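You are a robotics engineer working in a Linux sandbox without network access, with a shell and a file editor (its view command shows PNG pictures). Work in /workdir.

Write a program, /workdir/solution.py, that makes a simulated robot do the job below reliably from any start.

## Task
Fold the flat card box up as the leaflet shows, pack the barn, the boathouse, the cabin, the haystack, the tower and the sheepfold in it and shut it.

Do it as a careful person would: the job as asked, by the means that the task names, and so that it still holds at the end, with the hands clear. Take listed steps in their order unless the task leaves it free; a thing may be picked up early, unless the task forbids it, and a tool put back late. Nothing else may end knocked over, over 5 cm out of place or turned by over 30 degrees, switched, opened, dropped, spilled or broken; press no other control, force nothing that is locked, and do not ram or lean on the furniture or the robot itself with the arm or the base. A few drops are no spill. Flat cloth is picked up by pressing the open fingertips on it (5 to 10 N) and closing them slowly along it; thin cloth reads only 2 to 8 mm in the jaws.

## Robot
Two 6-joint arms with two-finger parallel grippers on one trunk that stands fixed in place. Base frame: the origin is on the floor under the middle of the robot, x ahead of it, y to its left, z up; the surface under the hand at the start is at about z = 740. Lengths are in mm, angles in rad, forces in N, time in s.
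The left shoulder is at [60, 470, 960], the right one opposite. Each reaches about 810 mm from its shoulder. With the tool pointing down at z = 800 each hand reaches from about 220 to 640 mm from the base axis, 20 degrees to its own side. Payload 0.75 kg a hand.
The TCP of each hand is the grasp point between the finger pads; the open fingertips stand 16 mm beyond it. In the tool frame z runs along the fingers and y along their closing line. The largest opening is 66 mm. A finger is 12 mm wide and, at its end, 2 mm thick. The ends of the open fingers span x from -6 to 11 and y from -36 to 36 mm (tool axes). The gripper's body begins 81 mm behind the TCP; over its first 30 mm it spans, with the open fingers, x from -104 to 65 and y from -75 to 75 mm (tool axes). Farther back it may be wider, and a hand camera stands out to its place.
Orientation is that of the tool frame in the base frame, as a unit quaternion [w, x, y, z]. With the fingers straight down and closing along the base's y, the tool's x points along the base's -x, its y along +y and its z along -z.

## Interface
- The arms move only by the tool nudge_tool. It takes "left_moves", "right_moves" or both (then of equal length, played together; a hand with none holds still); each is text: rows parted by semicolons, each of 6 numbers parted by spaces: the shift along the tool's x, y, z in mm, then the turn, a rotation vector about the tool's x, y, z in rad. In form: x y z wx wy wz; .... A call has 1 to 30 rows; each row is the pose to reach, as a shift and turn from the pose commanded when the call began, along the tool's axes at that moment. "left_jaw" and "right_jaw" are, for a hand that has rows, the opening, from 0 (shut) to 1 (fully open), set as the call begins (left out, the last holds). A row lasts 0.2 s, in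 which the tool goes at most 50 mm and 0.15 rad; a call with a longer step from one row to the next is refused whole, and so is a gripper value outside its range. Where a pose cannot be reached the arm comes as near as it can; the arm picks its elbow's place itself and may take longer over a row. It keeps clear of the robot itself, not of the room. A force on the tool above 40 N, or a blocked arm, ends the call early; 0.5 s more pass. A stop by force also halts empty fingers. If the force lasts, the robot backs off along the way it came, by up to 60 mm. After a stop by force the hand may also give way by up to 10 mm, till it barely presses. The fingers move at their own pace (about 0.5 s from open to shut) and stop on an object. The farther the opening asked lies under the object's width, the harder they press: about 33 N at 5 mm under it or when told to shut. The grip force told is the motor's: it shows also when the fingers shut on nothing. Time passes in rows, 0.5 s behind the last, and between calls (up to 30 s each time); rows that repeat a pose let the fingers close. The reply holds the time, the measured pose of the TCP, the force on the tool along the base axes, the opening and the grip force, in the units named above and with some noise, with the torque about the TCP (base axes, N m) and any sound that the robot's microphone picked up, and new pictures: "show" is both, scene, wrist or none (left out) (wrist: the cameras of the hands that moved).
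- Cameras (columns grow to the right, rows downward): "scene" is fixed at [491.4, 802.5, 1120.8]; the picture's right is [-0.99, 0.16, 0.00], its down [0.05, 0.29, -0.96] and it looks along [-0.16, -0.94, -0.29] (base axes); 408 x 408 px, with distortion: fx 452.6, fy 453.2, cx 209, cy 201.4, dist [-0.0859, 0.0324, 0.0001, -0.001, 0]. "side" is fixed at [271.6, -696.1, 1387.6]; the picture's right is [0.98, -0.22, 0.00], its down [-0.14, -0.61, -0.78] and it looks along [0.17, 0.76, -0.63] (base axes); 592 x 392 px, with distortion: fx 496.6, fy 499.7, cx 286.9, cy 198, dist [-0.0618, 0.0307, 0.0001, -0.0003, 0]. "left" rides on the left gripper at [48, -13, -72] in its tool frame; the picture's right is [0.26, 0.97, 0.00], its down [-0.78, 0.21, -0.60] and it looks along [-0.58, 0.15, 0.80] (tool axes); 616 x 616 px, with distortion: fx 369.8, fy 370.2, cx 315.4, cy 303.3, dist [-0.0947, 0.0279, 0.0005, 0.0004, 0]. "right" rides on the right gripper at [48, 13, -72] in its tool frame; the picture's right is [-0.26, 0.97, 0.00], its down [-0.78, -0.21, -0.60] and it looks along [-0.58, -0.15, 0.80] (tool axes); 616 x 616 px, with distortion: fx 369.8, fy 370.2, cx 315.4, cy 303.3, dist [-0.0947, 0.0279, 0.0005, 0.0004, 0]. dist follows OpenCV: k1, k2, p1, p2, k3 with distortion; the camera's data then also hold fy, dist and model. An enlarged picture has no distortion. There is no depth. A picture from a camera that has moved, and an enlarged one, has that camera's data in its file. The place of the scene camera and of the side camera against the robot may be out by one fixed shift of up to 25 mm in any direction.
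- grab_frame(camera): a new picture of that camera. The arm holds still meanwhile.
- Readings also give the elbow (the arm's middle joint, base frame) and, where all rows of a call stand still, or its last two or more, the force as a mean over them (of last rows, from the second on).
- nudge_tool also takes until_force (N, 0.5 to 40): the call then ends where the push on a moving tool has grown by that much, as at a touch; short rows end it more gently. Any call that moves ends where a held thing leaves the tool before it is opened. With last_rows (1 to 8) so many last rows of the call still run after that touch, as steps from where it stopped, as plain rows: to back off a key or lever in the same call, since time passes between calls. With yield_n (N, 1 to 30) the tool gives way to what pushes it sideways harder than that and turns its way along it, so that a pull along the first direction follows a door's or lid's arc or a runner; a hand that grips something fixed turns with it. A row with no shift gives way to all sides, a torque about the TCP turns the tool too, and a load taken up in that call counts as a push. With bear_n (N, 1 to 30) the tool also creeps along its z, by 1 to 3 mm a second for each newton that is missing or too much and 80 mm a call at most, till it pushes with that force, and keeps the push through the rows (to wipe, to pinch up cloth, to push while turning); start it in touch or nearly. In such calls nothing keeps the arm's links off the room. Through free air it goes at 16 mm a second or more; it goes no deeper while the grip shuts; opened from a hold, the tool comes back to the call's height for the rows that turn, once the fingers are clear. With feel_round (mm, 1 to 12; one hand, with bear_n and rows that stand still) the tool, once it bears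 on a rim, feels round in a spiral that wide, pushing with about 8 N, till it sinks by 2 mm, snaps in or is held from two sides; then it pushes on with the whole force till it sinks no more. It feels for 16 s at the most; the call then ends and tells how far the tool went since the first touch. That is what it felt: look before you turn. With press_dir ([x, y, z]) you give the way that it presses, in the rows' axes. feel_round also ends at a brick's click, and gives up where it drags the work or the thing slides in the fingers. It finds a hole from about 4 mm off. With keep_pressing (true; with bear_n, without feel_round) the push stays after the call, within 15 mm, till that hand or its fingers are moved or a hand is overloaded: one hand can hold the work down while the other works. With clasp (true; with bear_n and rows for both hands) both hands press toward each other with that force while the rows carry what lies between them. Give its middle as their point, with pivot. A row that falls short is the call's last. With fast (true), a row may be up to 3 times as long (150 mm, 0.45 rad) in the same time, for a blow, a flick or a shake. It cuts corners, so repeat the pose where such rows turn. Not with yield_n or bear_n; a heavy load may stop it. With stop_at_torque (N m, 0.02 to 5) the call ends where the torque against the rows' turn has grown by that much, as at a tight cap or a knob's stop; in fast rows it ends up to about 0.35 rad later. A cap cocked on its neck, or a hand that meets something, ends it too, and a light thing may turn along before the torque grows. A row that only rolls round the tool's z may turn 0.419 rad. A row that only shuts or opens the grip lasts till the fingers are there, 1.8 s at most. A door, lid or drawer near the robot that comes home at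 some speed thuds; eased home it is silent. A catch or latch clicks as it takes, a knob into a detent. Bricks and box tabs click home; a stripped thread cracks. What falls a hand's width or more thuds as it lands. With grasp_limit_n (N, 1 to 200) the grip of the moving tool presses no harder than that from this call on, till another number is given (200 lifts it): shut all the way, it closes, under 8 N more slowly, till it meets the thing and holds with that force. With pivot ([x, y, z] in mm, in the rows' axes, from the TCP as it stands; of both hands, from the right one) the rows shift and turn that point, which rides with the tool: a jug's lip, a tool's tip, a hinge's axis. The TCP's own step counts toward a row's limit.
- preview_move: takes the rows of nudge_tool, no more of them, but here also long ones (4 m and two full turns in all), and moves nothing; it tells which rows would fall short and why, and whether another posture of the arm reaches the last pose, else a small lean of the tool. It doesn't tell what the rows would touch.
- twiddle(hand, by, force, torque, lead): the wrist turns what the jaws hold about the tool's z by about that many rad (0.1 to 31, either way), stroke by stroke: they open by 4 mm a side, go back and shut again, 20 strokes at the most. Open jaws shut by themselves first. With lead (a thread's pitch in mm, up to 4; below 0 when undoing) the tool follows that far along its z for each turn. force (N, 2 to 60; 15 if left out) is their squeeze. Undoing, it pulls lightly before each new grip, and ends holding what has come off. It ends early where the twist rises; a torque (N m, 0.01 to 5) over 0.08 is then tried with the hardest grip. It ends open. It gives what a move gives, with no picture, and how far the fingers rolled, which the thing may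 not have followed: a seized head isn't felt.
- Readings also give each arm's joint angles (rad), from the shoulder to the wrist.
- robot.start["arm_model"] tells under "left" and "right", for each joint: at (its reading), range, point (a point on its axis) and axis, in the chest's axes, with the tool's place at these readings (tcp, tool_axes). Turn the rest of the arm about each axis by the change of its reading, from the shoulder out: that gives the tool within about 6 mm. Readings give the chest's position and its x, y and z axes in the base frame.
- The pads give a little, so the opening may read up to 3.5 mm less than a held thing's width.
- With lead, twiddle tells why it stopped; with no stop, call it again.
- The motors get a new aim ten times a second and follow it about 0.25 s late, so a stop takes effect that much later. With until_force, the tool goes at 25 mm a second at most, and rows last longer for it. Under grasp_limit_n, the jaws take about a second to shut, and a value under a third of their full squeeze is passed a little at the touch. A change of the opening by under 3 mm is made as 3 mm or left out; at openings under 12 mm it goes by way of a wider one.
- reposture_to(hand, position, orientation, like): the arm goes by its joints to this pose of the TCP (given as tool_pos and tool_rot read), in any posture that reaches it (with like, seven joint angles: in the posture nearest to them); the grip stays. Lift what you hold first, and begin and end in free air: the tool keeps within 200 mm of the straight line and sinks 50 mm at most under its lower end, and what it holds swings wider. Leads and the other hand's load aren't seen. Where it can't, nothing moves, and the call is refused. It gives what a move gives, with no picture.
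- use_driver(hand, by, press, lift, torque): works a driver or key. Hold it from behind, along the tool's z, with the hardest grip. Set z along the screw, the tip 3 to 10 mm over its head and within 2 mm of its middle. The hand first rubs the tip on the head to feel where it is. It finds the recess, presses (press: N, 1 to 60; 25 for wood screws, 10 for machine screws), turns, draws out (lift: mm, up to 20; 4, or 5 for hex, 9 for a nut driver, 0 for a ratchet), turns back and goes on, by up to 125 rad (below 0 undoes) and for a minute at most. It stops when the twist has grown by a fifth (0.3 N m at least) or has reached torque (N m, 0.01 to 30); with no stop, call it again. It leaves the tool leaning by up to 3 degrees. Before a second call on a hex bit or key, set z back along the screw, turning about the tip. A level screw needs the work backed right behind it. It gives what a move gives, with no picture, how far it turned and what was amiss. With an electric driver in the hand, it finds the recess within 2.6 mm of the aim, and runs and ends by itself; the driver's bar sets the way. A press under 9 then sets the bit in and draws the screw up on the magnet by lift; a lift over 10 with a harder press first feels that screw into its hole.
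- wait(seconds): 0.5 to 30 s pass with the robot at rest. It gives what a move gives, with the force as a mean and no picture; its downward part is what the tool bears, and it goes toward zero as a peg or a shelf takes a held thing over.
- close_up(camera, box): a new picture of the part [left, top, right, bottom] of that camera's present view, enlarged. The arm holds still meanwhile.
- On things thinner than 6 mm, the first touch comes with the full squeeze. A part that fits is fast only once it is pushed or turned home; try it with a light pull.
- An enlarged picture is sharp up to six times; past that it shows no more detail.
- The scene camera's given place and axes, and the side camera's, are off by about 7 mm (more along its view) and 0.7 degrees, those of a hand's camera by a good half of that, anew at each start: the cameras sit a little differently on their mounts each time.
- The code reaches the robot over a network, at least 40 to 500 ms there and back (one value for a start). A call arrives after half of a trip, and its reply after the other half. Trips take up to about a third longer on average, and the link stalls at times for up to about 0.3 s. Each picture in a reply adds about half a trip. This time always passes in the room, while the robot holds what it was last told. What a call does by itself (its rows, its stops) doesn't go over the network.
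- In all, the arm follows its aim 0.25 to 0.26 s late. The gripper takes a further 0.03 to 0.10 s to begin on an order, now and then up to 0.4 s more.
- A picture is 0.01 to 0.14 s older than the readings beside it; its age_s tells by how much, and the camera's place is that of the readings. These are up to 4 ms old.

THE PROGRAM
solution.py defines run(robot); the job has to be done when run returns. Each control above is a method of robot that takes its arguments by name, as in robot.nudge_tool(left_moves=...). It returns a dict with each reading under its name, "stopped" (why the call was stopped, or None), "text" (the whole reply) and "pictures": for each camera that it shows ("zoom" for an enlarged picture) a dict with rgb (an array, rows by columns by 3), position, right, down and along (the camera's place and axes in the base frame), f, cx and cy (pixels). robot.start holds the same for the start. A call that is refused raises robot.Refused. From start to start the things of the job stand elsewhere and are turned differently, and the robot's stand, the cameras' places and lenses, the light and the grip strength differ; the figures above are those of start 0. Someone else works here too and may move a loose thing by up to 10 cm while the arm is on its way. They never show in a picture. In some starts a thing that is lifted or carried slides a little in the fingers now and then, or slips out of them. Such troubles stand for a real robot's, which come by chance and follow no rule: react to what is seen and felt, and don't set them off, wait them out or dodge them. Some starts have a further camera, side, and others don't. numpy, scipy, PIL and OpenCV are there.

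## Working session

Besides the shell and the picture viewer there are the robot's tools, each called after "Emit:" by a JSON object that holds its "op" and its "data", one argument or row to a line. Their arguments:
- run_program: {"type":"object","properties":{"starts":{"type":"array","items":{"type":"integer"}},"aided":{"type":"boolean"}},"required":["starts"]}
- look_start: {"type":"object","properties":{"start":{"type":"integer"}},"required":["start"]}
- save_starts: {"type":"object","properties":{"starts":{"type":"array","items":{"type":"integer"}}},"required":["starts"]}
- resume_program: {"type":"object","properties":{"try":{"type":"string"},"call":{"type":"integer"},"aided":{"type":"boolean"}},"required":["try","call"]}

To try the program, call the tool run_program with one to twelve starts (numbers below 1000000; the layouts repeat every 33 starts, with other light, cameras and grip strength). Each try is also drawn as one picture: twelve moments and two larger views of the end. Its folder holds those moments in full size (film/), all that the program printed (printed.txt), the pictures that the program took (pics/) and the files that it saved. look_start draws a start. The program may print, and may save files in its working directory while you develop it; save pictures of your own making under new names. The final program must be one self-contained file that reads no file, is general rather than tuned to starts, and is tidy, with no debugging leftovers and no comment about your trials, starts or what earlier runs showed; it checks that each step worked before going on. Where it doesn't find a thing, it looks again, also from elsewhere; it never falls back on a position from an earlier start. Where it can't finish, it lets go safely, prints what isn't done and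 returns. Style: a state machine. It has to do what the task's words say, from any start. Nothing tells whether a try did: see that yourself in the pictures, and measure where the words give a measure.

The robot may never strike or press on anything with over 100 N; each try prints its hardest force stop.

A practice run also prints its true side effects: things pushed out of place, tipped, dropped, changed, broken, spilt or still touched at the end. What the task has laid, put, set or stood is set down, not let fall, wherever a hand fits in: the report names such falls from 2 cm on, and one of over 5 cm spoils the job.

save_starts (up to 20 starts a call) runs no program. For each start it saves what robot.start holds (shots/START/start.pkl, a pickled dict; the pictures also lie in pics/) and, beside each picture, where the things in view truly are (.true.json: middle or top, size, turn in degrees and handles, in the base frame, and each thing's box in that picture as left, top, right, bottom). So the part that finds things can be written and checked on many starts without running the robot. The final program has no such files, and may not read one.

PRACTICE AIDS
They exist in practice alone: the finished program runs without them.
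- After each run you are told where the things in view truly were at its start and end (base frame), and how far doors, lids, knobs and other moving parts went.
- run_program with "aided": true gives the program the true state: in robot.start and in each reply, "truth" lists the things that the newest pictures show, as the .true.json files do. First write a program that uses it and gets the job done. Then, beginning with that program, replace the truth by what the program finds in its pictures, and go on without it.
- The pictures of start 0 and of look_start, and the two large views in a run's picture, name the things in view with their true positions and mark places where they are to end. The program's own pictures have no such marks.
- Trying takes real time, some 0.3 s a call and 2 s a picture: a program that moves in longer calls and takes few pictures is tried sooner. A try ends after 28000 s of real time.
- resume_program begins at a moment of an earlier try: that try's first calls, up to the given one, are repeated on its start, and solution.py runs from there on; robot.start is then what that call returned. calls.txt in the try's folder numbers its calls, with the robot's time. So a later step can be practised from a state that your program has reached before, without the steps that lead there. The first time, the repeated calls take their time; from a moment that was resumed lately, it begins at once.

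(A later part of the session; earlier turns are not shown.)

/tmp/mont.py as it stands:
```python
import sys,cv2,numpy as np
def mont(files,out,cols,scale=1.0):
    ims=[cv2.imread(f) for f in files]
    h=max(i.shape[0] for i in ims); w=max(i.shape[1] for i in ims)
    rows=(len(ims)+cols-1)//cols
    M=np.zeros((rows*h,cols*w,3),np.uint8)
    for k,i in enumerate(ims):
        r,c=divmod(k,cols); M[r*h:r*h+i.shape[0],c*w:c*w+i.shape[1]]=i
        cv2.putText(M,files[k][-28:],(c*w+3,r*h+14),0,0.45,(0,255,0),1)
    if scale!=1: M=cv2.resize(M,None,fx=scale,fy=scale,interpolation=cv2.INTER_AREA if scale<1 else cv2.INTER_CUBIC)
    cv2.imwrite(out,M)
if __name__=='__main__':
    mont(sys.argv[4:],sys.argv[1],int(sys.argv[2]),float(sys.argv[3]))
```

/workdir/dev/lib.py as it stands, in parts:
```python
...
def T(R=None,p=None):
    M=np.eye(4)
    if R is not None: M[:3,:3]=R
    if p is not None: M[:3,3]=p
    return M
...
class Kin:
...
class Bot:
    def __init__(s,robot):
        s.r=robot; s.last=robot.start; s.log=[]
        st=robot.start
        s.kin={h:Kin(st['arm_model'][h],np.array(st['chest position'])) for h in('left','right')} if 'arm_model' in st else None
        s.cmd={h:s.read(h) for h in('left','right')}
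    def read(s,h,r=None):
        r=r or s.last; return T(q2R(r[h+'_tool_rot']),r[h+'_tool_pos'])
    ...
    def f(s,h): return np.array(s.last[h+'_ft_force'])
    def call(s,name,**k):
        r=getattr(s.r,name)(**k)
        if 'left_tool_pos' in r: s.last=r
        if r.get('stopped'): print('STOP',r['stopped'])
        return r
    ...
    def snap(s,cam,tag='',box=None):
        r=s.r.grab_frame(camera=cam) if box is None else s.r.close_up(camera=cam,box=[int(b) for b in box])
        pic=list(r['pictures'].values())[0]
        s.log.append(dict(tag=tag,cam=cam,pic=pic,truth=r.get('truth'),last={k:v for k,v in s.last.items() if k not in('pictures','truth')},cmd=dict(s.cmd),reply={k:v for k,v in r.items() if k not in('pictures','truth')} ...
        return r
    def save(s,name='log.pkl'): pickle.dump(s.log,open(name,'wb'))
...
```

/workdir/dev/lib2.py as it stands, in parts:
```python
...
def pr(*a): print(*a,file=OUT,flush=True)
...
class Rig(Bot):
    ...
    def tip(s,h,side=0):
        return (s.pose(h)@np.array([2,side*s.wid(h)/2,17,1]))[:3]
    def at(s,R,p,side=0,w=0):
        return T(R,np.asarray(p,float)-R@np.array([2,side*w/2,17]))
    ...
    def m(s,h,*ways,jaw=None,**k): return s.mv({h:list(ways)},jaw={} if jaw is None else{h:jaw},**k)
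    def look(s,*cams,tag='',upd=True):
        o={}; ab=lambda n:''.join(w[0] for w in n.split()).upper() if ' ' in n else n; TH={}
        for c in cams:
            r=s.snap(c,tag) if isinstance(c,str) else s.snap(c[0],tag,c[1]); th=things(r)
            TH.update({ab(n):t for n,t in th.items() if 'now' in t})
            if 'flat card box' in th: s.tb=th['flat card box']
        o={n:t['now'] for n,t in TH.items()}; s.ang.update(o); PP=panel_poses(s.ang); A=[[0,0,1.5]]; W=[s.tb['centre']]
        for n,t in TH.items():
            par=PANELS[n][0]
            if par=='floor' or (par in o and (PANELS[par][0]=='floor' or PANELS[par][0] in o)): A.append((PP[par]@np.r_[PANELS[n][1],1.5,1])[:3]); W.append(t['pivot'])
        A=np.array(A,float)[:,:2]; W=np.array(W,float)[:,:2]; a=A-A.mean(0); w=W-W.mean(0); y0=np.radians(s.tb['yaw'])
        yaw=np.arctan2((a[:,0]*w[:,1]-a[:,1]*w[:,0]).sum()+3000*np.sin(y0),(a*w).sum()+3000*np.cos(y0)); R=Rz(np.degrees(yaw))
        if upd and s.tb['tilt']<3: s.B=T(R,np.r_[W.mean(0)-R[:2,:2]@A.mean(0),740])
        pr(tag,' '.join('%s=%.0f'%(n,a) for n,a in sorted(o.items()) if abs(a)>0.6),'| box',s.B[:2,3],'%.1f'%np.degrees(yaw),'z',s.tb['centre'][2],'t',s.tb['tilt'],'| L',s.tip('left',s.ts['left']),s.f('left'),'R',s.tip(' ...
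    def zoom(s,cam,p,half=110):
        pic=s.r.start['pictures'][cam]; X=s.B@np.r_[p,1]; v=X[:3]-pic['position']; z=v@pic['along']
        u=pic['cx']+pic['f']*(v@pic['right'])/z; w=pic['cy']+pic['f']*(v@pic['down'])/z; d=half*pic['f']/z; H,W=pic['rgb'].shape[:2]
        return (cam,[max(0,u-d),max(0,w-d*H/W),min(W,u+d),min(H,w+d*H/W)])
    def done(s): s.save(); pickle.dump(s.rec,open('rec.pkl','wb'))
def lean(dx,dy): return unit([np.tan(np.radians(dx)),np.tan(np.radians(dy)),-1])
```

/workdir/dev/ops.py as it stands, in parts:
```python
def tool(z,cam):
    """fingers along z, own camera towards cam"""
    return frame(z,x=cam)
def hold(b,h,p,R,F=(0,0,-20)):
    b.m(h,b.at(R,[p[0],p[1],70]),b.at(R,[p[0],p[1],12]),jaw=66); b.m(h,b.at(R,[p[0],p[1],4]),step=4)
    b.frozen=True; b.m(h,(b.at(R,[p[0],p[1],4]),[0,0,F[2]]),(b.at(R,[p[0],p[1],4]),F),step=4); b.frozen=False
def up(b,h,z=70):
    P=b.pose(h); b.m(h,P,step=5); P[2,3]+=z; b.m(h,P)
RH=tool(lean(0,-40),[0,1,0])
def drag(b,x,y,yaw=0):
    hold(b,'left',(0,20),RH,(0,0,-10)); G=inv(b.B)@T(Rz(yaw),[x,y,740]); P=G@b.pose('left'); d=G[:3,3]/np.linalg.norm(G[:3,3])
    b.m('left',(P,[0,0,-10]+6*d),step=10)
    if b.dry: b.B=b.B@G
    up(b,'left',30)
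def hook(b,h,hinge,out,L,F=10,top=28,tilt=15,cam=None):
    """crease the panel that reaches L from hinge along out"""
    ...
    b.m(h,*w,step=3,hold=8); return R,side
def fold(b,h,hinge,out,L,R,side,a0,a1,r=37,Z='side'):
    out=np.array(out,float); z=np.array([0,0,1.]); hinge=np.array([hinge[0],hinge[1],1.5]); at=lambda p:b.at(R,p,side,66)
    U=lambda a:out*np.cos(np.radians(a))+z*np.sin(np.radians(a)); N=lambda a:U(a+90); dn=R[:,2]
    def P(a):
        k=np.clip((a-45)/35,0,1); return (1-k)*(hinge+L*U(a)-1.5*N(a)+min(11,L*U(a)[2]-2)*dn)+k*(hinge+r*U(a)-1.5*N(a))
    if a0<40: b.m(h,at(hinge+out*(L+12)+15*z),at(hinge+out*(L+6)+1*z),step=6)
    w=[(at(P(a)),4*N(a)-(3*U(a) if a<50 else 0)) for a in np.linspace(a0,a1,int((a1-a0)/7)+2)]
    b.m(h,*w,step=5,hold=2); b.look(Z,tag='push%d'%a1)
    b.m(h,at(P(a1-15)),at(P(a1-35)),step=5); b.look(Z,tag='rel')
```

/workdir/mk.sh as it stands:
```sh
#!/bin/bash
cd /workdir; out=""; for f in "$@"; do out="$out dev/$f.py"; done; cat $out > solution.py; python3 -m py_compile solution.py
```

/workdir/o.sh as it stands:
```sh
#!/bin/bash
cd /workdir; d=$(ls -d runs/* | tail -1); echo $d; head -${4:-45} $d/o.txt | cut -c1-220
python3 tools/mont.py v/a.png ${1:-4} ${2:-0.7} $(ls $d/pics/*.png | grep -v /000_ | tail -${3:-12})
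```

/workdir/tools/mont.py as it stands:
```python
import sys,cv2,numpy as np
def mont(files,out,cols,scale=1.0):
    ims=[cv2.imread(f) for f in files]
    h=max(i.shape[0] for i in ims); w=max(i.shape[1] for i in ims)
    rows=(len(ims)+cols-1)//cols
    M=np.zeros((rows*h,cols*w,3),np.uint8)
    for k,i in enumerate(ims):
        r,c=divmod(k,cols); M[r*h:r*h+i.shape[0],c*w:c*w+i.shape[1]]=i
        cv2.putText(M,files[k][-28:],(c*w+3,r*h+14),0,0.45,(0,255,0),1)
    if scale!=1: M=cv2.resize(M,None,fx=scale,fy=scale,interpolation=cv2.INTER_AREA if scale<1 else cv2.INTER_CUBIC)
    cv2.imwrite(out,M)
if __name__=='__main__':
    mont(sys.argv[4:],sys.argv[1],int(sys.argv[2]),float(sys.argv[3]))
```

View /workdir/v/a.png

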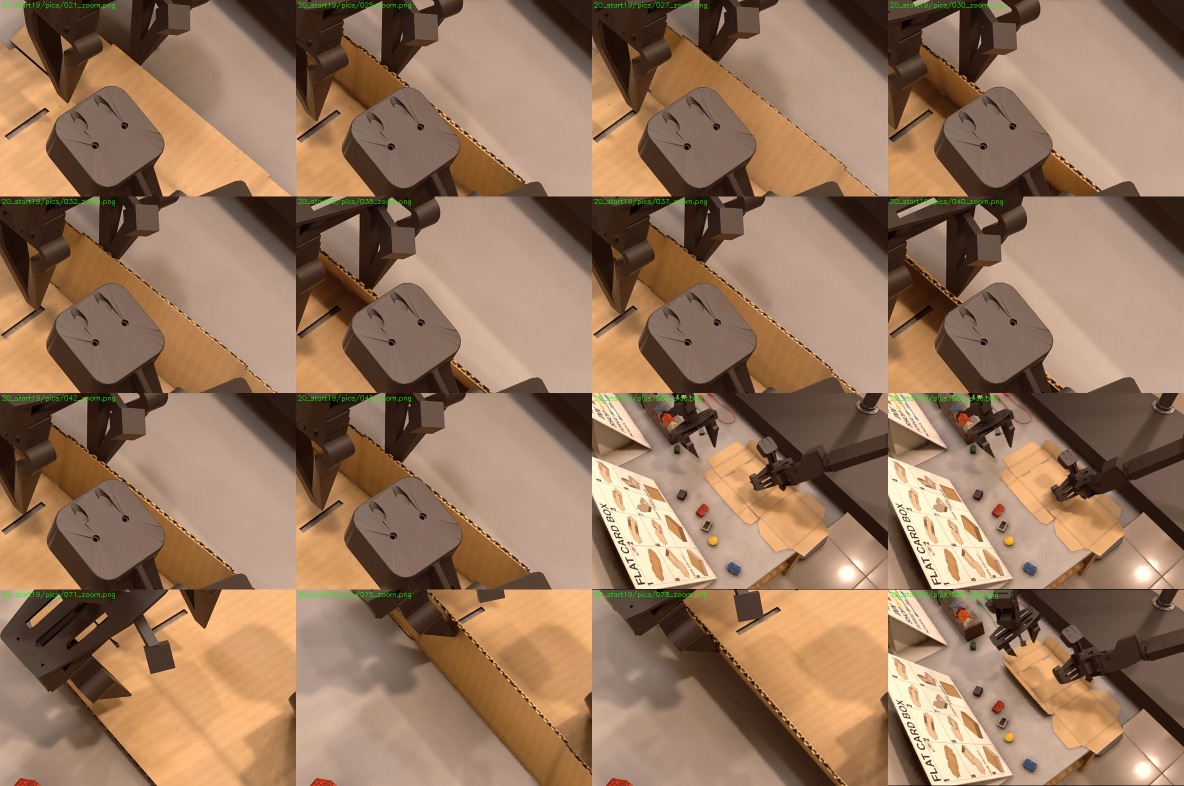

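```bash
cd /workdir && python3 - <<'E'
s=open('dev/lib.py').read()
s=s.replace("s.r=robot; s.last=robot.start; s.log=[]\n        st=robot.start\n        s.kin={h:Kin(st['arm_model'][h],np.array(st['chest position'])) for h in('left','right')} if 'arm_model' in st else None",
"s.r=robot; s.last=robot.start; s.log=[]; s.n=0\n        st=s.st0=robot.start if 'arm_model' in robot.start else pickle.load(open('/workdir/shots/19/start.pkl','rb'))\n        s.kin={h:Kin(st['arm_model'][h]) for h in('left','right')}")
s=s.replace("r=getattr(s.r,name)(**k)\n","r=getattr(s.r,name)(**k); s.n+=1\n").replace("        pic=list(r['pictures'].values())[0]\n","        pic=list(r['pictures'].values())[0]; s.n+=1\n")
open('dev/lib.py','w').write(s)
s=open('dev/lib2.py').read()
s=s.replace("s.r.start['pictures'][cam]","s.st0['pictures'][cam]")
s=s.replace("    def done(s): s.save();","""    def mark(s,name):
        if not s.dry: pickle.dump(dict(n=s.n,cmd=s.cmd,qd=s.qd,sg=s.sg,Fd=s.Fd,B=s.B,ang=s.ang,ts=s.ts,tb=getattr(s,'tb',None)),open('mark_%s.pkl'%name,'wb')); pr('MARK',name,s.n)
    def resume(s,run,name): s.__dict__.update(pickle.load(open('/workdir/runs/%s/mark_%s.pkl'%(run,name),'rb')))
    def done(s): s.save();""")
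s=s.replace("' '.join('%s=%.0f'%(n,a) for n,a in sorted(o.items()) if abs(a)>0.6),'| box',s.B[:2,3],'%.1f'%np.degrees(yaw),'z',s.tb['centre'][2],'t',s.tb['tilt'],'| L',s.tip('left',s.ts['left']),s.f('left'),'R',s.tip('right',s.ts['right']),s.f('right'))",
"' '.join('%s=%.0f'%(n,a) for n,a in sorted(o.items()) if abs(a)>0.6),'| box %.0f %.0f %.1f'%(*s.B[:2,3],np.degrees(yaw)),'t%d'%s.tb['tilt'] if s.tb['tilt'] else '',*['|%s %.0f %.0f %.0f f %.0f %.0f %.0f'%(h[0].upper(),*s.tip(h,s.ts[h]),*s.f(h)) for h in('left','right')])")
open('dev/lib2.py','w').write(s)
s=open('dev/ops.py').read()
s=s.replace("b.m(h,*w,step=5,hold=2); b.look(Z,tag='push%d'%a1)\n    b.m(h,at(P(a1-15)),at(P(a1-35)),step=5); b.look(Z,tag='rel')",
"b.m(h,*w,step=5,hold=2)\n    if wait: b.call('wait',seconds=wait)\n    b.look(Z,tag='push%d w%d'%(a1,wait))\n    b.m(h,*[at(P(a)) for a in np.linspace(a1-10,back,6)],step=8); b.look(Z,tag='rel')").replace("r=37,Z='side')","r=37,Z='side',wait=0,back=35)").replace("if a0<40:","if a0<30:")
open('dev/ops.py','w').write(s)
E
cat > dev/e12.py <<'E'
def run(robot):
    b=Rig(robot)
    drag(b,335,-30); b.look('side',tag='drag')
    hold(b,'left',(-25,45),RH,(6,0,-20)); b.look('side',tag='hold'); Z=b.zoom('side',[100,-30,20],100)
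    R,sd=hook(b,'right',(81.5,-50),(1,0,0),49,F=12,cam=(0,1,0)); b.look(Z,tag='hook'); a0=12
    for a,w in((90,0),(90,10),(90,30),(120,0),(120,20),(150,0),(150,10),(172,0)):
        fold(b,'right',(81.5,-50),(1,0,0),49,R,sd,a0,a,Z=Z,wait=w); a0=40
    b.done()
E
./mk.sh lib model lib2 ops e12 && python3 tools/dry.py | tail -3
```

```text
rel        hands 32 plate 131 table 91 reach 32 q5 22 q5lo 72 q46 42
push172 w0 hands 32 plate 119 table 81 reach 32 q5 22 q5lo 70 q46 42
rel        hands 33 plate 121 table 84 reach 32 q5 22 q5lo 70 q46 42
```

Emit:
{"op": "run_program", "data": {
  "starts": [19],
  "aided": true
}}

```text
start 19: the program ran to its end; ended at 187 s after 53 calls; force stops 0; side effects: post box is still touched; picture: runs/021_start19/film.png
truly, at the start (base frame, mm): flat card box middle [369.0, -51.0, 741.0], turned 2.0 degrees; barn middle [539.0, -30.0, 752.0], turned 32.0 degrees; flat card box inside top [369.0, -49.0, 743.0], turned 2.0 degrees; boathouse middle [575.0, 189.0, 752.0], turned -65.0 degrees; cabin middle [493.0, -312.0, 751.0], turned 58.0 degrees; haystack middle [578.0, 82.0, 752.0], turned -3.0 degrees; tower middle [577.0, -117.0, 751.0], turned 35.0 degrees; sheepfold middle [568.0, 28.0, 748.0], turned -149.0 degrees; flat card box wall top middle [373.0, -180.0, 741.0], turned to -0.0 degrees (shut 90.0, open 0.0); flat card box front wall middle [372.0, -152.0, 741.0], turned to -0.0 degrees (shut 90.0, open 0.0); flat card box inner wall middle [373.0, -208.0, 741.0], turned to 0.0 degrees (shut 90.0, open 0.0); flat card box right front ear middle [478.0, -150.0, 741.0], turned to -0.0 degrees (shut 90.0, open 0.0); flat card box left front ear middle [266.0, -156.0, 741.0], turned to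 -0.0 degrees (shut 90.0, open 0.0); flat card box lid middle [363.0, 146.0, 741.0], turned to 0.0 degrees (shut 90.0, open 0.0); flat card box left lid wing middle [267.0, 147.0, 741.0], turned to 0.0 degrees (shut 90.0, open 0.0); flat card box back wall middle [366.0, 50.0, 741.0], turned to -0.0 degrees (shut 90.0, open 0.0)
truly, at the end (base frame, mm): flat card box middle [337.0, -36.0, 741.0], turned -4.0 degrees; barn middle [539.0, -30.0, 752.0], turned 32.0 degrees; flat card box inside top [338.0, -35.0, 743.0], turned -4.0 degrees; boathouse middle [575.0, 189.0, 752.0], turned -65.0 degrees; cabin middle [493.0, -312.0, 751.0], turned 58.0 degrees; haystack middle [578.0, 82.0, 752.0], turned -3.0 degrees; tower middle [577.0, -117.0, 751.0], turned 35.0 degrees; sheepfold middle [568.0, 28.0, 748.0], turned -149.0 degrees; flat card box right front ear middle [419.0, -144.0, 766.0], turned to -10.4 degrees (shut 90.0, open 0.0); flat card box right side middle [421.0, -42.0, 766.0], turned to 85.7 degrees (shut 90.0, open 0.0); flat card box back wall middle [344.0, 65.0, 741.0], turned to 0.0 degrees (shut 90.0, open 0.0); flat card box left back ear middle [238.0, 71.0, 742.0], turned to 0.0 degrees (shut 90.0, open 0.0); flat card box left side middle [231.0, -29.0, 742.0], turned to 0.0 degrees (shut 90.0, open 0.0); flat card box front wall middle [331.0, -137.0, 742.0], turned to 0.0 degrees (shut 90.0, open 0.0); flat card box right back ear middle [432.0, 58.0, 766.0], turned to -10.4 degrees (shut 90.0, open 0.0); flat card box wall top middle [329.0, -165.0, 742.0], turned to -0.0 degrees (shut 90.0, open 0.0)
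truly, parts that move: flat card box wall top turns from 90 (shut) to 0 (open) degrees: -0 at the start, -0 to -0 on the way, -0 at the end; flat card box front wall turns from 90 (shut) to 0 (open) degrees: -0 at the start, -0 to 0.1 on the way, 0 at the end; flat card box inner wall turns from 90 (shut) to 0 (open) degrees: 0 at the start, 0 to 0 on the way, 0 at the end; flat card box right front ear turns from 90 (shut) to 0 (open) degrees: -0 at the start, -25.2 to -0 on the way, -10.4 at the end; flat card box left front ear turns from 90 (shut) to 0 (open) degrees: -0 at the start, -0 to -0 on the way, 0 at the end; flat card box lid turns from 90 (shut) to 0 (open) degrees: 0 at the start, 0 to 0 on the way, -0 at the end; flat card box left lid wing turns from 90 (shut) to 0 (open) degrees: 0 at the start, 0 to 0 on the way, 0 at the end; flat card box back wall turns from 90 (shut) to 0 (open) degrees: -0 at the start, -0 to -0 on the way, 0 at the end
```

```bash
cd /workdir && ./o.sh 4 0.5 16
```

```text
runs/021_start19
drag  | box 337 -34 -0.2  |L -4 23 34 f 2 -4 -2 |R 43 -133 223 f -0 -0 0
hold  | box 337 -34 -0.2  |L -24 45 5 f -5 -1 19 |R 43 -132 223 f 0 -0 -0
hook RS=26 | box 335 -36 -1.9  |L -24 45 5 f -7 3 26 |R 126 -48 22 f 17 -0 1
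push90 w0 RS=89 | box 334 -37 -2.6  |L -24 46 5 f -6 -2 22 |R 84 -46 41 f 8 4 1
rel RS=46 | box 334 -37 -2.6  |L -24 46 5 f -5 -2 22 |R 119 -51 17 f -5 -4 0
push90 w10 RS=96 | box 335 -37 -2.9  |L -24 46 5 f -5 -1 22 |R 79 -47 38 f 6 2 -2
rel RS=56 | box 335 -37 -2.8  |L -24 46 5 f -5 -2 22 |R 119 -51 17 f -5 -5 0
push90 w30 RS=97 | box 336 -36 -3.2  |L -23 47 5 f -5 -1 22 |R 79 -46 42 f 4 1 -2
rel RS=56 | box 336 -36 -3.2  |L -24 47 5 f -5 -1 22 |R 119 -50 17 f -4 -4 1
push120 w0 RS=122 | box 336 -36 -3.2  |L -24 47 5 f -5 -1 22 |R 63 -49 33 f 7 4 -1
rel RS=66 | box 336 -36 -3.3  |L -24 47 5 f -5 -1 22 |R 120 -51 17 f -5 -4 1
push120 w20 RS=122 | box 337 -36 -3.5  |L -24 47 5 f -5 -0 22 |R 61 -48 36 f 4 0 -0
rel RS=73 | box 337 -36 -3.5  |L -23 47 5 f -4 -1 22 |R 120 -51 17 f -5 -5 0
push150 w0 RBE=-10 RFE=-11 RS=140 | box 337 -36 -3.5  |L -23 47 5 f -4 -1 21 |R 54 -48 26 f 6 4 8
rel RBE=-1 RFE=-1 RS=79 | box 337 -36 -3.6  |L -24 47 5 f -3 -2 22 |R 119 -51 17 f -5 -4 1
push150 w10 RBE=-13 RFE=-13 RS=141 | box 337 -36 -3.7  |L -23 47 5 f -4 0 23 |R 54 -49 26 f 7 2 6
rel RBE=-1 RFE=-1 RS=84 | box 337 -36 -3.8  |L -23 47 5 f -4 -2 22 |R 119 -51 16 f -4 -4 0
push172 w0 RBE=-25 RFE=-25 RS=146 | box 337 -36 -3.8  |L -23 47 5 f -4 -2 22 |R 54 -47 22 f 4 -0 17
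rel RBE=-10 RFE=-10 RS=86 | box 337 -36 -3.8  |L -23 47 5 f -4 -1 23 |R 119 -51 17 f -5 -4 1
```

```bash
cd /workdir
python3 - <<'E'
s=open('dev/ops.py').read()
s=s.replace("def hold(b,h,p,R,F=(0,0,-20)):","def hold(b,h,p,R,F=(0,0,-20),w=66):").replace("b.at(R,[p[0],p[1],12]),jaw=66)","b.at(R,[p[0],p[1],12]),jaw=w)")
s=s.replace("np.linspace(a1-10,back,6)],step=8); b.look(Z,tag='rel')","np.linspace(a1-10,back,6)],step=8)")
s+='''
def side(b,sx,Z):
    hg=(sx*81.5,-50); o=(sx,0,0); R,sd=hook(b,'right',hg,o,49,F=12,tilt=13,cam=(0,1,0)); b.look(Z,tag='hook')
    fold(b,'right',hg,o,49,R,sd,12,150,Z=Z,wait=8,back=70); up(b,'right',45); b.look(Z,tag='rel')
def ear(b,h,sx,sy,a1,Z,ly=0,r=44,z=24,flip=1):
    n='RS' if sx>0 else 'LS'; A=b.ang.get(n,84); b.ts[h]=0
    def P(a,A,z=z):
        d=np.array([-sx*np.sin(np.radians(a)),sy*np.cos(np.radians(a)),0]); p=np.array([sx*(81.5+z/np.tan(np.radians(A))),sy*73.4,z])+r*d
        return b.at(tool([0,0,-1],flip*d),p)
    b.m(h,T(None,[0,0,60])@P(0,A),P(0,A),jaw=40); b.m(h,P(0,A),jaw=7)
    b.m(h,*[P(a,A+(88-A)*min(1,a/30)) for a in np.linspace(0,a1,15)[1:]],step=8,ang=0.14); b.call('wait',seconds=8); b.look(Z,tag='ear%d'%a1)
    b.m(h,*[P(a,86) for a in np.linspace(a1,82,6)[1:]],step=8,ang=0.14); b.m(h,P(82,86),T(None,[0,0,60])@P(82,86),jaw=25); b.look(Z,tag='rel')
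'''
open('dev/ops.py','w').write(s)
E
cat > dev/e13.py <<'E'
def run(robot):
    b=Rig(robot)
    drag(b,390,-30,10); b.look('side',tag='drag')
    hold(b,'left',(18,45),RH,(-6,0,-20),w=50); b.look('side',tag='hold'); side(b,-1,b.zoom('side',[-100,-30,20],100))
    b.m('right',b.at(tool(lean(0,20),(0,1,0)),[40,-120,120])); up(b,'left',30)
    drag(b,335,-30); b.look('side',tag='drag')
    hold(b,'left',(-18,45),RH,(6,0,-20),w=50); b.look('side',tag='hold'); side(b,1,b.zoom('side',[100,-30,20],100))
    up(b,'left',20); hold(b,'left',(0,60),RH,(0,0,-16),w=66); b.look('side',tag='hold'); b.mark('sides')
    Z=b.zoom('side',[0,-70,20],140)
    ear(b,'right',1,-1,135,Z,flip=1); b.m('right',b.at(tool([0,0,-1],(-1,0,0)),[0,-120,90]))
    ear(b,'right',-1,-1,135,Z,flip=-1); b.m('right',b.at(tool([0,0,-1],(-1,0,0)),[0,-150,90])); b.look(Z,tag='ears'); b.mark('ears')
    b.done()
E
./mk.sh lib model lib2 ops e13 && python3 tools/dry.py
```

```text
drag       hands 61 plate 108 table 31 reach 101 q5 24 q5lo 21 q46 82
hold       hands 98 plate 121 table 31 reach 148 q5 79 q5lo 23 q46 76
hook       hands 57 plate 14 table 75 reach 115 q5 26 q5lo 35 q46 18
push150 w8 hands 25 plate 11 table 77 reach 137 q5 61 q5lo 35 q46 18
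rel        hands 26 plate 60 table 99 reach 138 q5 57 q5lo 42 q46 27
drag       hands 40 plate 77 table 31 reach 116 q5 46 q5lo 21 q46 36
hold       hands 110 plate 59 table 31 reach 174 q5 79 q5lo 24 q46 60
hook       hands 57 plate 195 table 75 reach 18 q5 14 q5lo 64 q46 44
push150 w8 hands 25 plate 123 table 77 reach 21 q5 20 q5lo 69 q46 41
rel        hands 26 plate 126 table 99 reach 49 q5 22 q5lo 70 q46 41
hold       hands 38 plate 59 table 31 reach 192 q5 76 q5lo 24 q46 59Traceback (most recent call last):
  File "/workdir/tools/dry.py", line 24, in <module>
    G['run'](Fake()); look(None,tag='end')
    ~~~~~~~~^^^^^^^^
  File "<string>", line 265, in run
  File "<string>", line 253, in ear
  File "<string>", line 186, in m
  File "<string>", line 181, in mv
  File "/workdir/tools/dry.py", line 18, in plan
    return op(s,h,poses,forces)
  File "<string>", line 165, in plan
Unreachable: right [ 71.8 -67.8 103.9] 2.2 [ 42.8  41.6  69.2  11.3  74.6 174.5]
```

```bash
cd /workdir; ls dev tools runs | head -100
```

```text
dev:
e1.py
e10.py
e11.py
e12.py
e13.py
e2.py
e3.py
e4.py
e5.py
e6.py
e7.py
e8.py
e9.py
lib.py
lib2.py
model.py
ops.py

runs:
002_start1
004_start0
005_start0
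006_start12
007_start19
008_start19
009_start19
010_start19
011_start19
012_start19
013_start19
014_start19
015_start19
016_start19
017_start19
018_start19
019_start19
020_start19
021_start19

tools:
clear.py
common.py
dry.py
flatfit.py
mont.py
```

```bash
cd /workdir; cat dev/lib.py dev/model.py
```

```text
import time, pickle
import numpy as np, cv2
from scipy.spatial.transform import Rotation as Rot
np.set_printoptions(precision=1, suppress=True, linewidth=200)
def q2R(q): return Rot.from_quat([q[1],q[2],q[3],q[0]]).as_matrix()
def R2q(R):
    q=Rot.from_matrix(R).as_quat(); return [float(q[3]),float(q[0]),float(q[1]),float(q[2])]
def rv(v): return Rot.from_rotvec(np.asarray(v,float)).as_matrix()
def vr(R): return Rot.from_matrix(R).as_rotvec()
def T(R=None,p=None):
    M=np.eye(4)
    if R is not None: M[:3,:3]=R
    if p is not None: M[:3,3]=p
    return M
def inv(M): return T(M[:3,:3].T,-M[:3,:3].T@M[:3,3])
def Rz(d): return rv([0,0,np.radians(d)])
def Ry(d): return rv([0,np.radians(d),0])
def Rx(d): return rv([np.radians(d),0,0])
DOWN=np.diag([-1.,1,-1])
def unit(v): v=np.asarray(v,float); return v/np.linalg.norm(v)
def frame(z,y=None,x=None):
    z=unit(z)
    if y is not None:
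        y=unit(np.asarray(y,float)-z*(z@y)); x=np.cross(y,z)
    else:
        x=unit(np.asarray(x,float)-z*(z@x)); y=np.cross(z,x)
    return np.column_stack([x,y,z])
def interp(A,B,s):
    return T(A[:3,:3]@rv(s*vr(A[:3,:3].T@B[:3,:3])),A[:3,3]*(1-s)+B[:3,3]*s)
J=[0,1,3,4,5,6]
class Unreachable(Exception): pass
def _rz(a): c,s=np.cos(a),np.sin(a); return np.array([[c,-s,0],[s,c,0],[0,0,1.]])
def _ry(a): c,s=np.cos(a),np.sin(a); return np.array([[c,0,s],[0,1.,0],[-s,0,c]])
class Kin:
    def __init__(s,m,chest=0):
        s.m=np.sign(m['axis'][0][2]); s.rng=np.array(m['range'])[J]; s.base=np.array([60,-470*s.m,960.])
        s.L1=np.hypot(60,300); s.a0=np.arctan2(60,300); s.L2=300; s.L3=199.8
    def fk(s,q,full=False):
        R1=_rz(s.m*q[0]); el=s.base+s.L1*(R1@_ry(q[1]+s.a0))[:,2]; R3=R1@_ry(q[1]+q[2]); w=el+s.L2*R3[:,2]
        R4=R3@_rz(s.m*q[3]); R=R4@_ry(q[4])@_rz(s.m*q[5]); A=T(R,w+s.L3*R[:,2])
        if not full: return A
        ax=np.array([[0,0,s.m],R1[:,1],R1[:,1],s.m*R3[:,2],R4[:,1],s.m*R[:,2]]); pt=np.array([s.base,s.base,el,w,w,w])
        return A,np.vstack([np.cross(ax,A[:3,3]-pt).T,ax.T]),pt
    def ik(s,G,q0=None):
        v=G[:3,3]-s.L3*G[:3,2]-s.base; d=np.linalg.norm(v); e=max(0,d-603); d=min(d,603)
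        b=np.arccos(np.clip((d*d-s.L1**2-s.L2**2)/(2*s.L1*s.L2),-1,1))
        q2=np.arctan2(np.hypot(v[0],v[1]),v[2])-np.arctan2(s.L2*np.sin(b),s.L1+s.L2*np.cos(b))-s.a0; q3=b+s.a0; az=np.arctan2(v[1],v[0])
        W=(_rz(az)@_ry(q2+q3)).T@G[:3,:3]
        q=np.array([s.m*az,q2,q3,s.m*np.arctan2(W[1,2],W[0,2]),np.arccos(np.clip(W[2,2],-1,1)),s.m*np.arctan2(W[2,1],-W[2,0])])
        e+=200*np.abs(q-np.clip(q,s.rng[:,0]+.02,s.rng[:,1]-.02)).sum()
        return q,e
class Bot:
    def __init__(s,robot):
        s.r=robot; s.last=robot.start; s.log=[]; s.n=0
        st=s.st0=robot.start if 'arm_model' in robot.start else pickle.load(open('/workdir/shots/19/start.pkl','rb'))
        s.kin={h:Kin(st['arm_model'][h]) for h in('left','right')}
        s.cmd={h:s.read(h) for h in('left','right')}
    def read(s,h,r=None):
        r=r or s.last; return T(q2R(r[h+'_tool_rot']),r[h+'_tool_pos'])
    def q(s,h): return np.array(s.last[h+'_joint angles'])[J]
    def f(s,h): return np.array(s.last[h+'_ft_force'])
    def call(s,name,**k):
        r=getattr(s.r,name)(**k); s.n+=1
        if 'left_tool_pos' in r: s.last=r
        if r.get('stopped'): print('STOP',r['stopped'])
        return r
    def rows(s,h,poses):
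        C=inv(s.cmd[h]); out=[]
        for P in poses:
            D=C@P; out.append(' '.join('%.2f'%v for v in D[:3,3])+' '+' '.join('%.4f'%v for v in vr(D[:3,:3])))
        return ';'.join(out)
    def path(s,paths,jaw={},step=30,ang=0.12,hold=0,**k):
        """paths: hand -> list of way poses (equal lengths)"""
        hs=list(paths); seq={h:[] for h in hs}; cur={h:s.cmd[h] for h in hs}
        for i in range(len(paths[hs[0]])):
            n=max(max(np.linalg.norm(paths[h][i][:3,3]-cur[h][:3,3])/step,np.linalg.norm(vr(cur[h][:3,:3].T@paths[h][i][:3,:3]))/ang) for h in hs)
            n=max(1,int(np.ceil(n)))
            for h in hs:
                seq[h]+=[interp(cur[h],paths[h][i],(j+1)/n) for j in range(n)]; cur[h]=paths[h][i]
        for h in hs: seq[h]+=[seq[h][-1]]*hold
        N=len(seq[hs[0]])
        for i in range(0,N,30):
            a=dict(k)
            if i+30<N: a.pop('show',None)
            for h in hs:
                a[h+'_moves']=s.rows(h,seq[h][i:i+30])
                if h in jaw and i==0: a[h+'_jaw']=jaw[h]
            r=s.call('nudge_tool',**a)
            for h in hs: s.cmd[h]=seq[h][i:i+30][-1]
            if r.get('stopped'):
                for h in hs: s.cmd[h]=s.read(h)
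                break
        return r
    def go(s,h,P,jaw=None,**k):
        return s.path({h:[P]},jaw={} if jaw is None else {h:jaw},**k)
    def repost(s,h,P,like=None):
        k={} if like is None else dict(like=[float(v) for v in np.insert(like,2,0)])
        r=s.call('reposture_to',hand=h,position=[float(v) for v in P[:3,3]],orientation=R2q(P[:3,:3]),**k); s.cmd[h]=P.copy(); return r
    def snap(s,cam,tag='',box=None):
        r=s.r.grab_frame(camera=cam) if box is None else s.r.close_up(camera=cam,box=[int(b) for b in box])
        pic=list(r['pictures'].values())[0]; s.n+=1
        s.log.append(dict(tag=tag,cam=cam,pic=pic,truth=r.get('truth'),last={k:v for k,v in s.last.items() if k not in('pictures','truth')},cmd=dict(s.cmd),reply={k:v for k,v in r.items() if k not in('pictures','truth')}))
        return r
    def save(s,name='log.pkl'): pickle.dump(s.log,open(name,'wb'))
def things(r):
    t=r['truth']
    if isinstance(t,dict):
        if 'things' in t: t=t['things']
        else: t=[x for v in t.values() for x in (v['things'] if isinstance(v,dict) else v)]
    return {x['name'].replace('flat card box ',''):x for x in t}
# name: parent, hinge point (flat), axis, outline (flat, counter-clockwise or not)
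def _mir(p): return [(-x,y) for x,y in p][::-1]
def _sym(p): return p+_mir(p)
_SIDE=[(81.5,-73.4),(130.5,-73.4),(130.5,73.4),(81.5,73.4)]
_FE=[(84.8,-73.4),(84.8,-132.8),(118.6,-132.8),(128.6,-112.7),(128.6,-73.4)]
_BE=[(84.8,73.4),(128.6,73.4),(128.6,110.2),(118.5,130.2),(84.8,130.2)]
_WG=[(77,132.4),(87.1,134.8),(98.1,144),(108.8,159.3),(118,177.5),(118,246.7),(77,263)]
PANELS={'floor':(None,(0,0),(1,0),_sym([(81.5,-76.5),(81.5,76.5)])),
 'RS':('floor',(81.5,0),(0,-1),_SIDE),'LS':('floor',(-81.5,0),(0,1),_mir(_SIDE)),
 'RFE':('RS',(106.6,-73.4),(-1,0),_FE),'LFE':('LS',(-106.6,-73.4),(-1,0),_mir(_FE)),
 'RBE':('RS',(106.6,73.4),(1,0),_BE),'LBE':('LS',(-106.6,73.4),(1,0),_mir(_BE)),
 'FW':('floor',(0,-76.5),(-1,0),_sym([(82.9,-125.6),(82.9,-82),(81.5,-76.5)])),
 'WT':('FW',(0,-125.6),(-1,0),_sym([(78.7,-132.4),(78.7,-125.6)])),
 'IW':('WT',(0,-132.4),(-1,0),_sym([(26,-179),(28,-182),(59,-182),(61,-179),(75.9,-179),(78.7,-132.4)])),
 'BW':('floor',(0,76.5),(1,0),_sym([(81.4,76.5),(81.4,125.7)])),
 'lid':('BW',(0,125.7),(1,0),_sym([(77,125.7),(77,268.6)])),
 'RLW':('lid',(77,197.3),(0,-1),_WG),'LLW':('lid',(-77,197.3),(0,1),_mir(_WG)),
 'LF':('lid',(0,268.6),(1,0),_sym([(72.7,268.6),(60.5,310.2)]))}
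def panel_poses(ang):
    out={}
    for n,(par,p,ax,_) in PANELS.items():
        if par is None: out[n]=np.eye(4); continue
        R=cv2.Rodrigues(np.radians(ang.get(n,0.))*np.array([ax[0],ax[1],0.]))[0]; c=np.array([p[0],p[1],1.5])
        out[n]=out[par]@T(R,c-R@c)
    return out
def onp(n,ang,x,y,z=1.5): return (panel_poses(ang)[n]@np.array([x,y,z,1.]))[:3]
```

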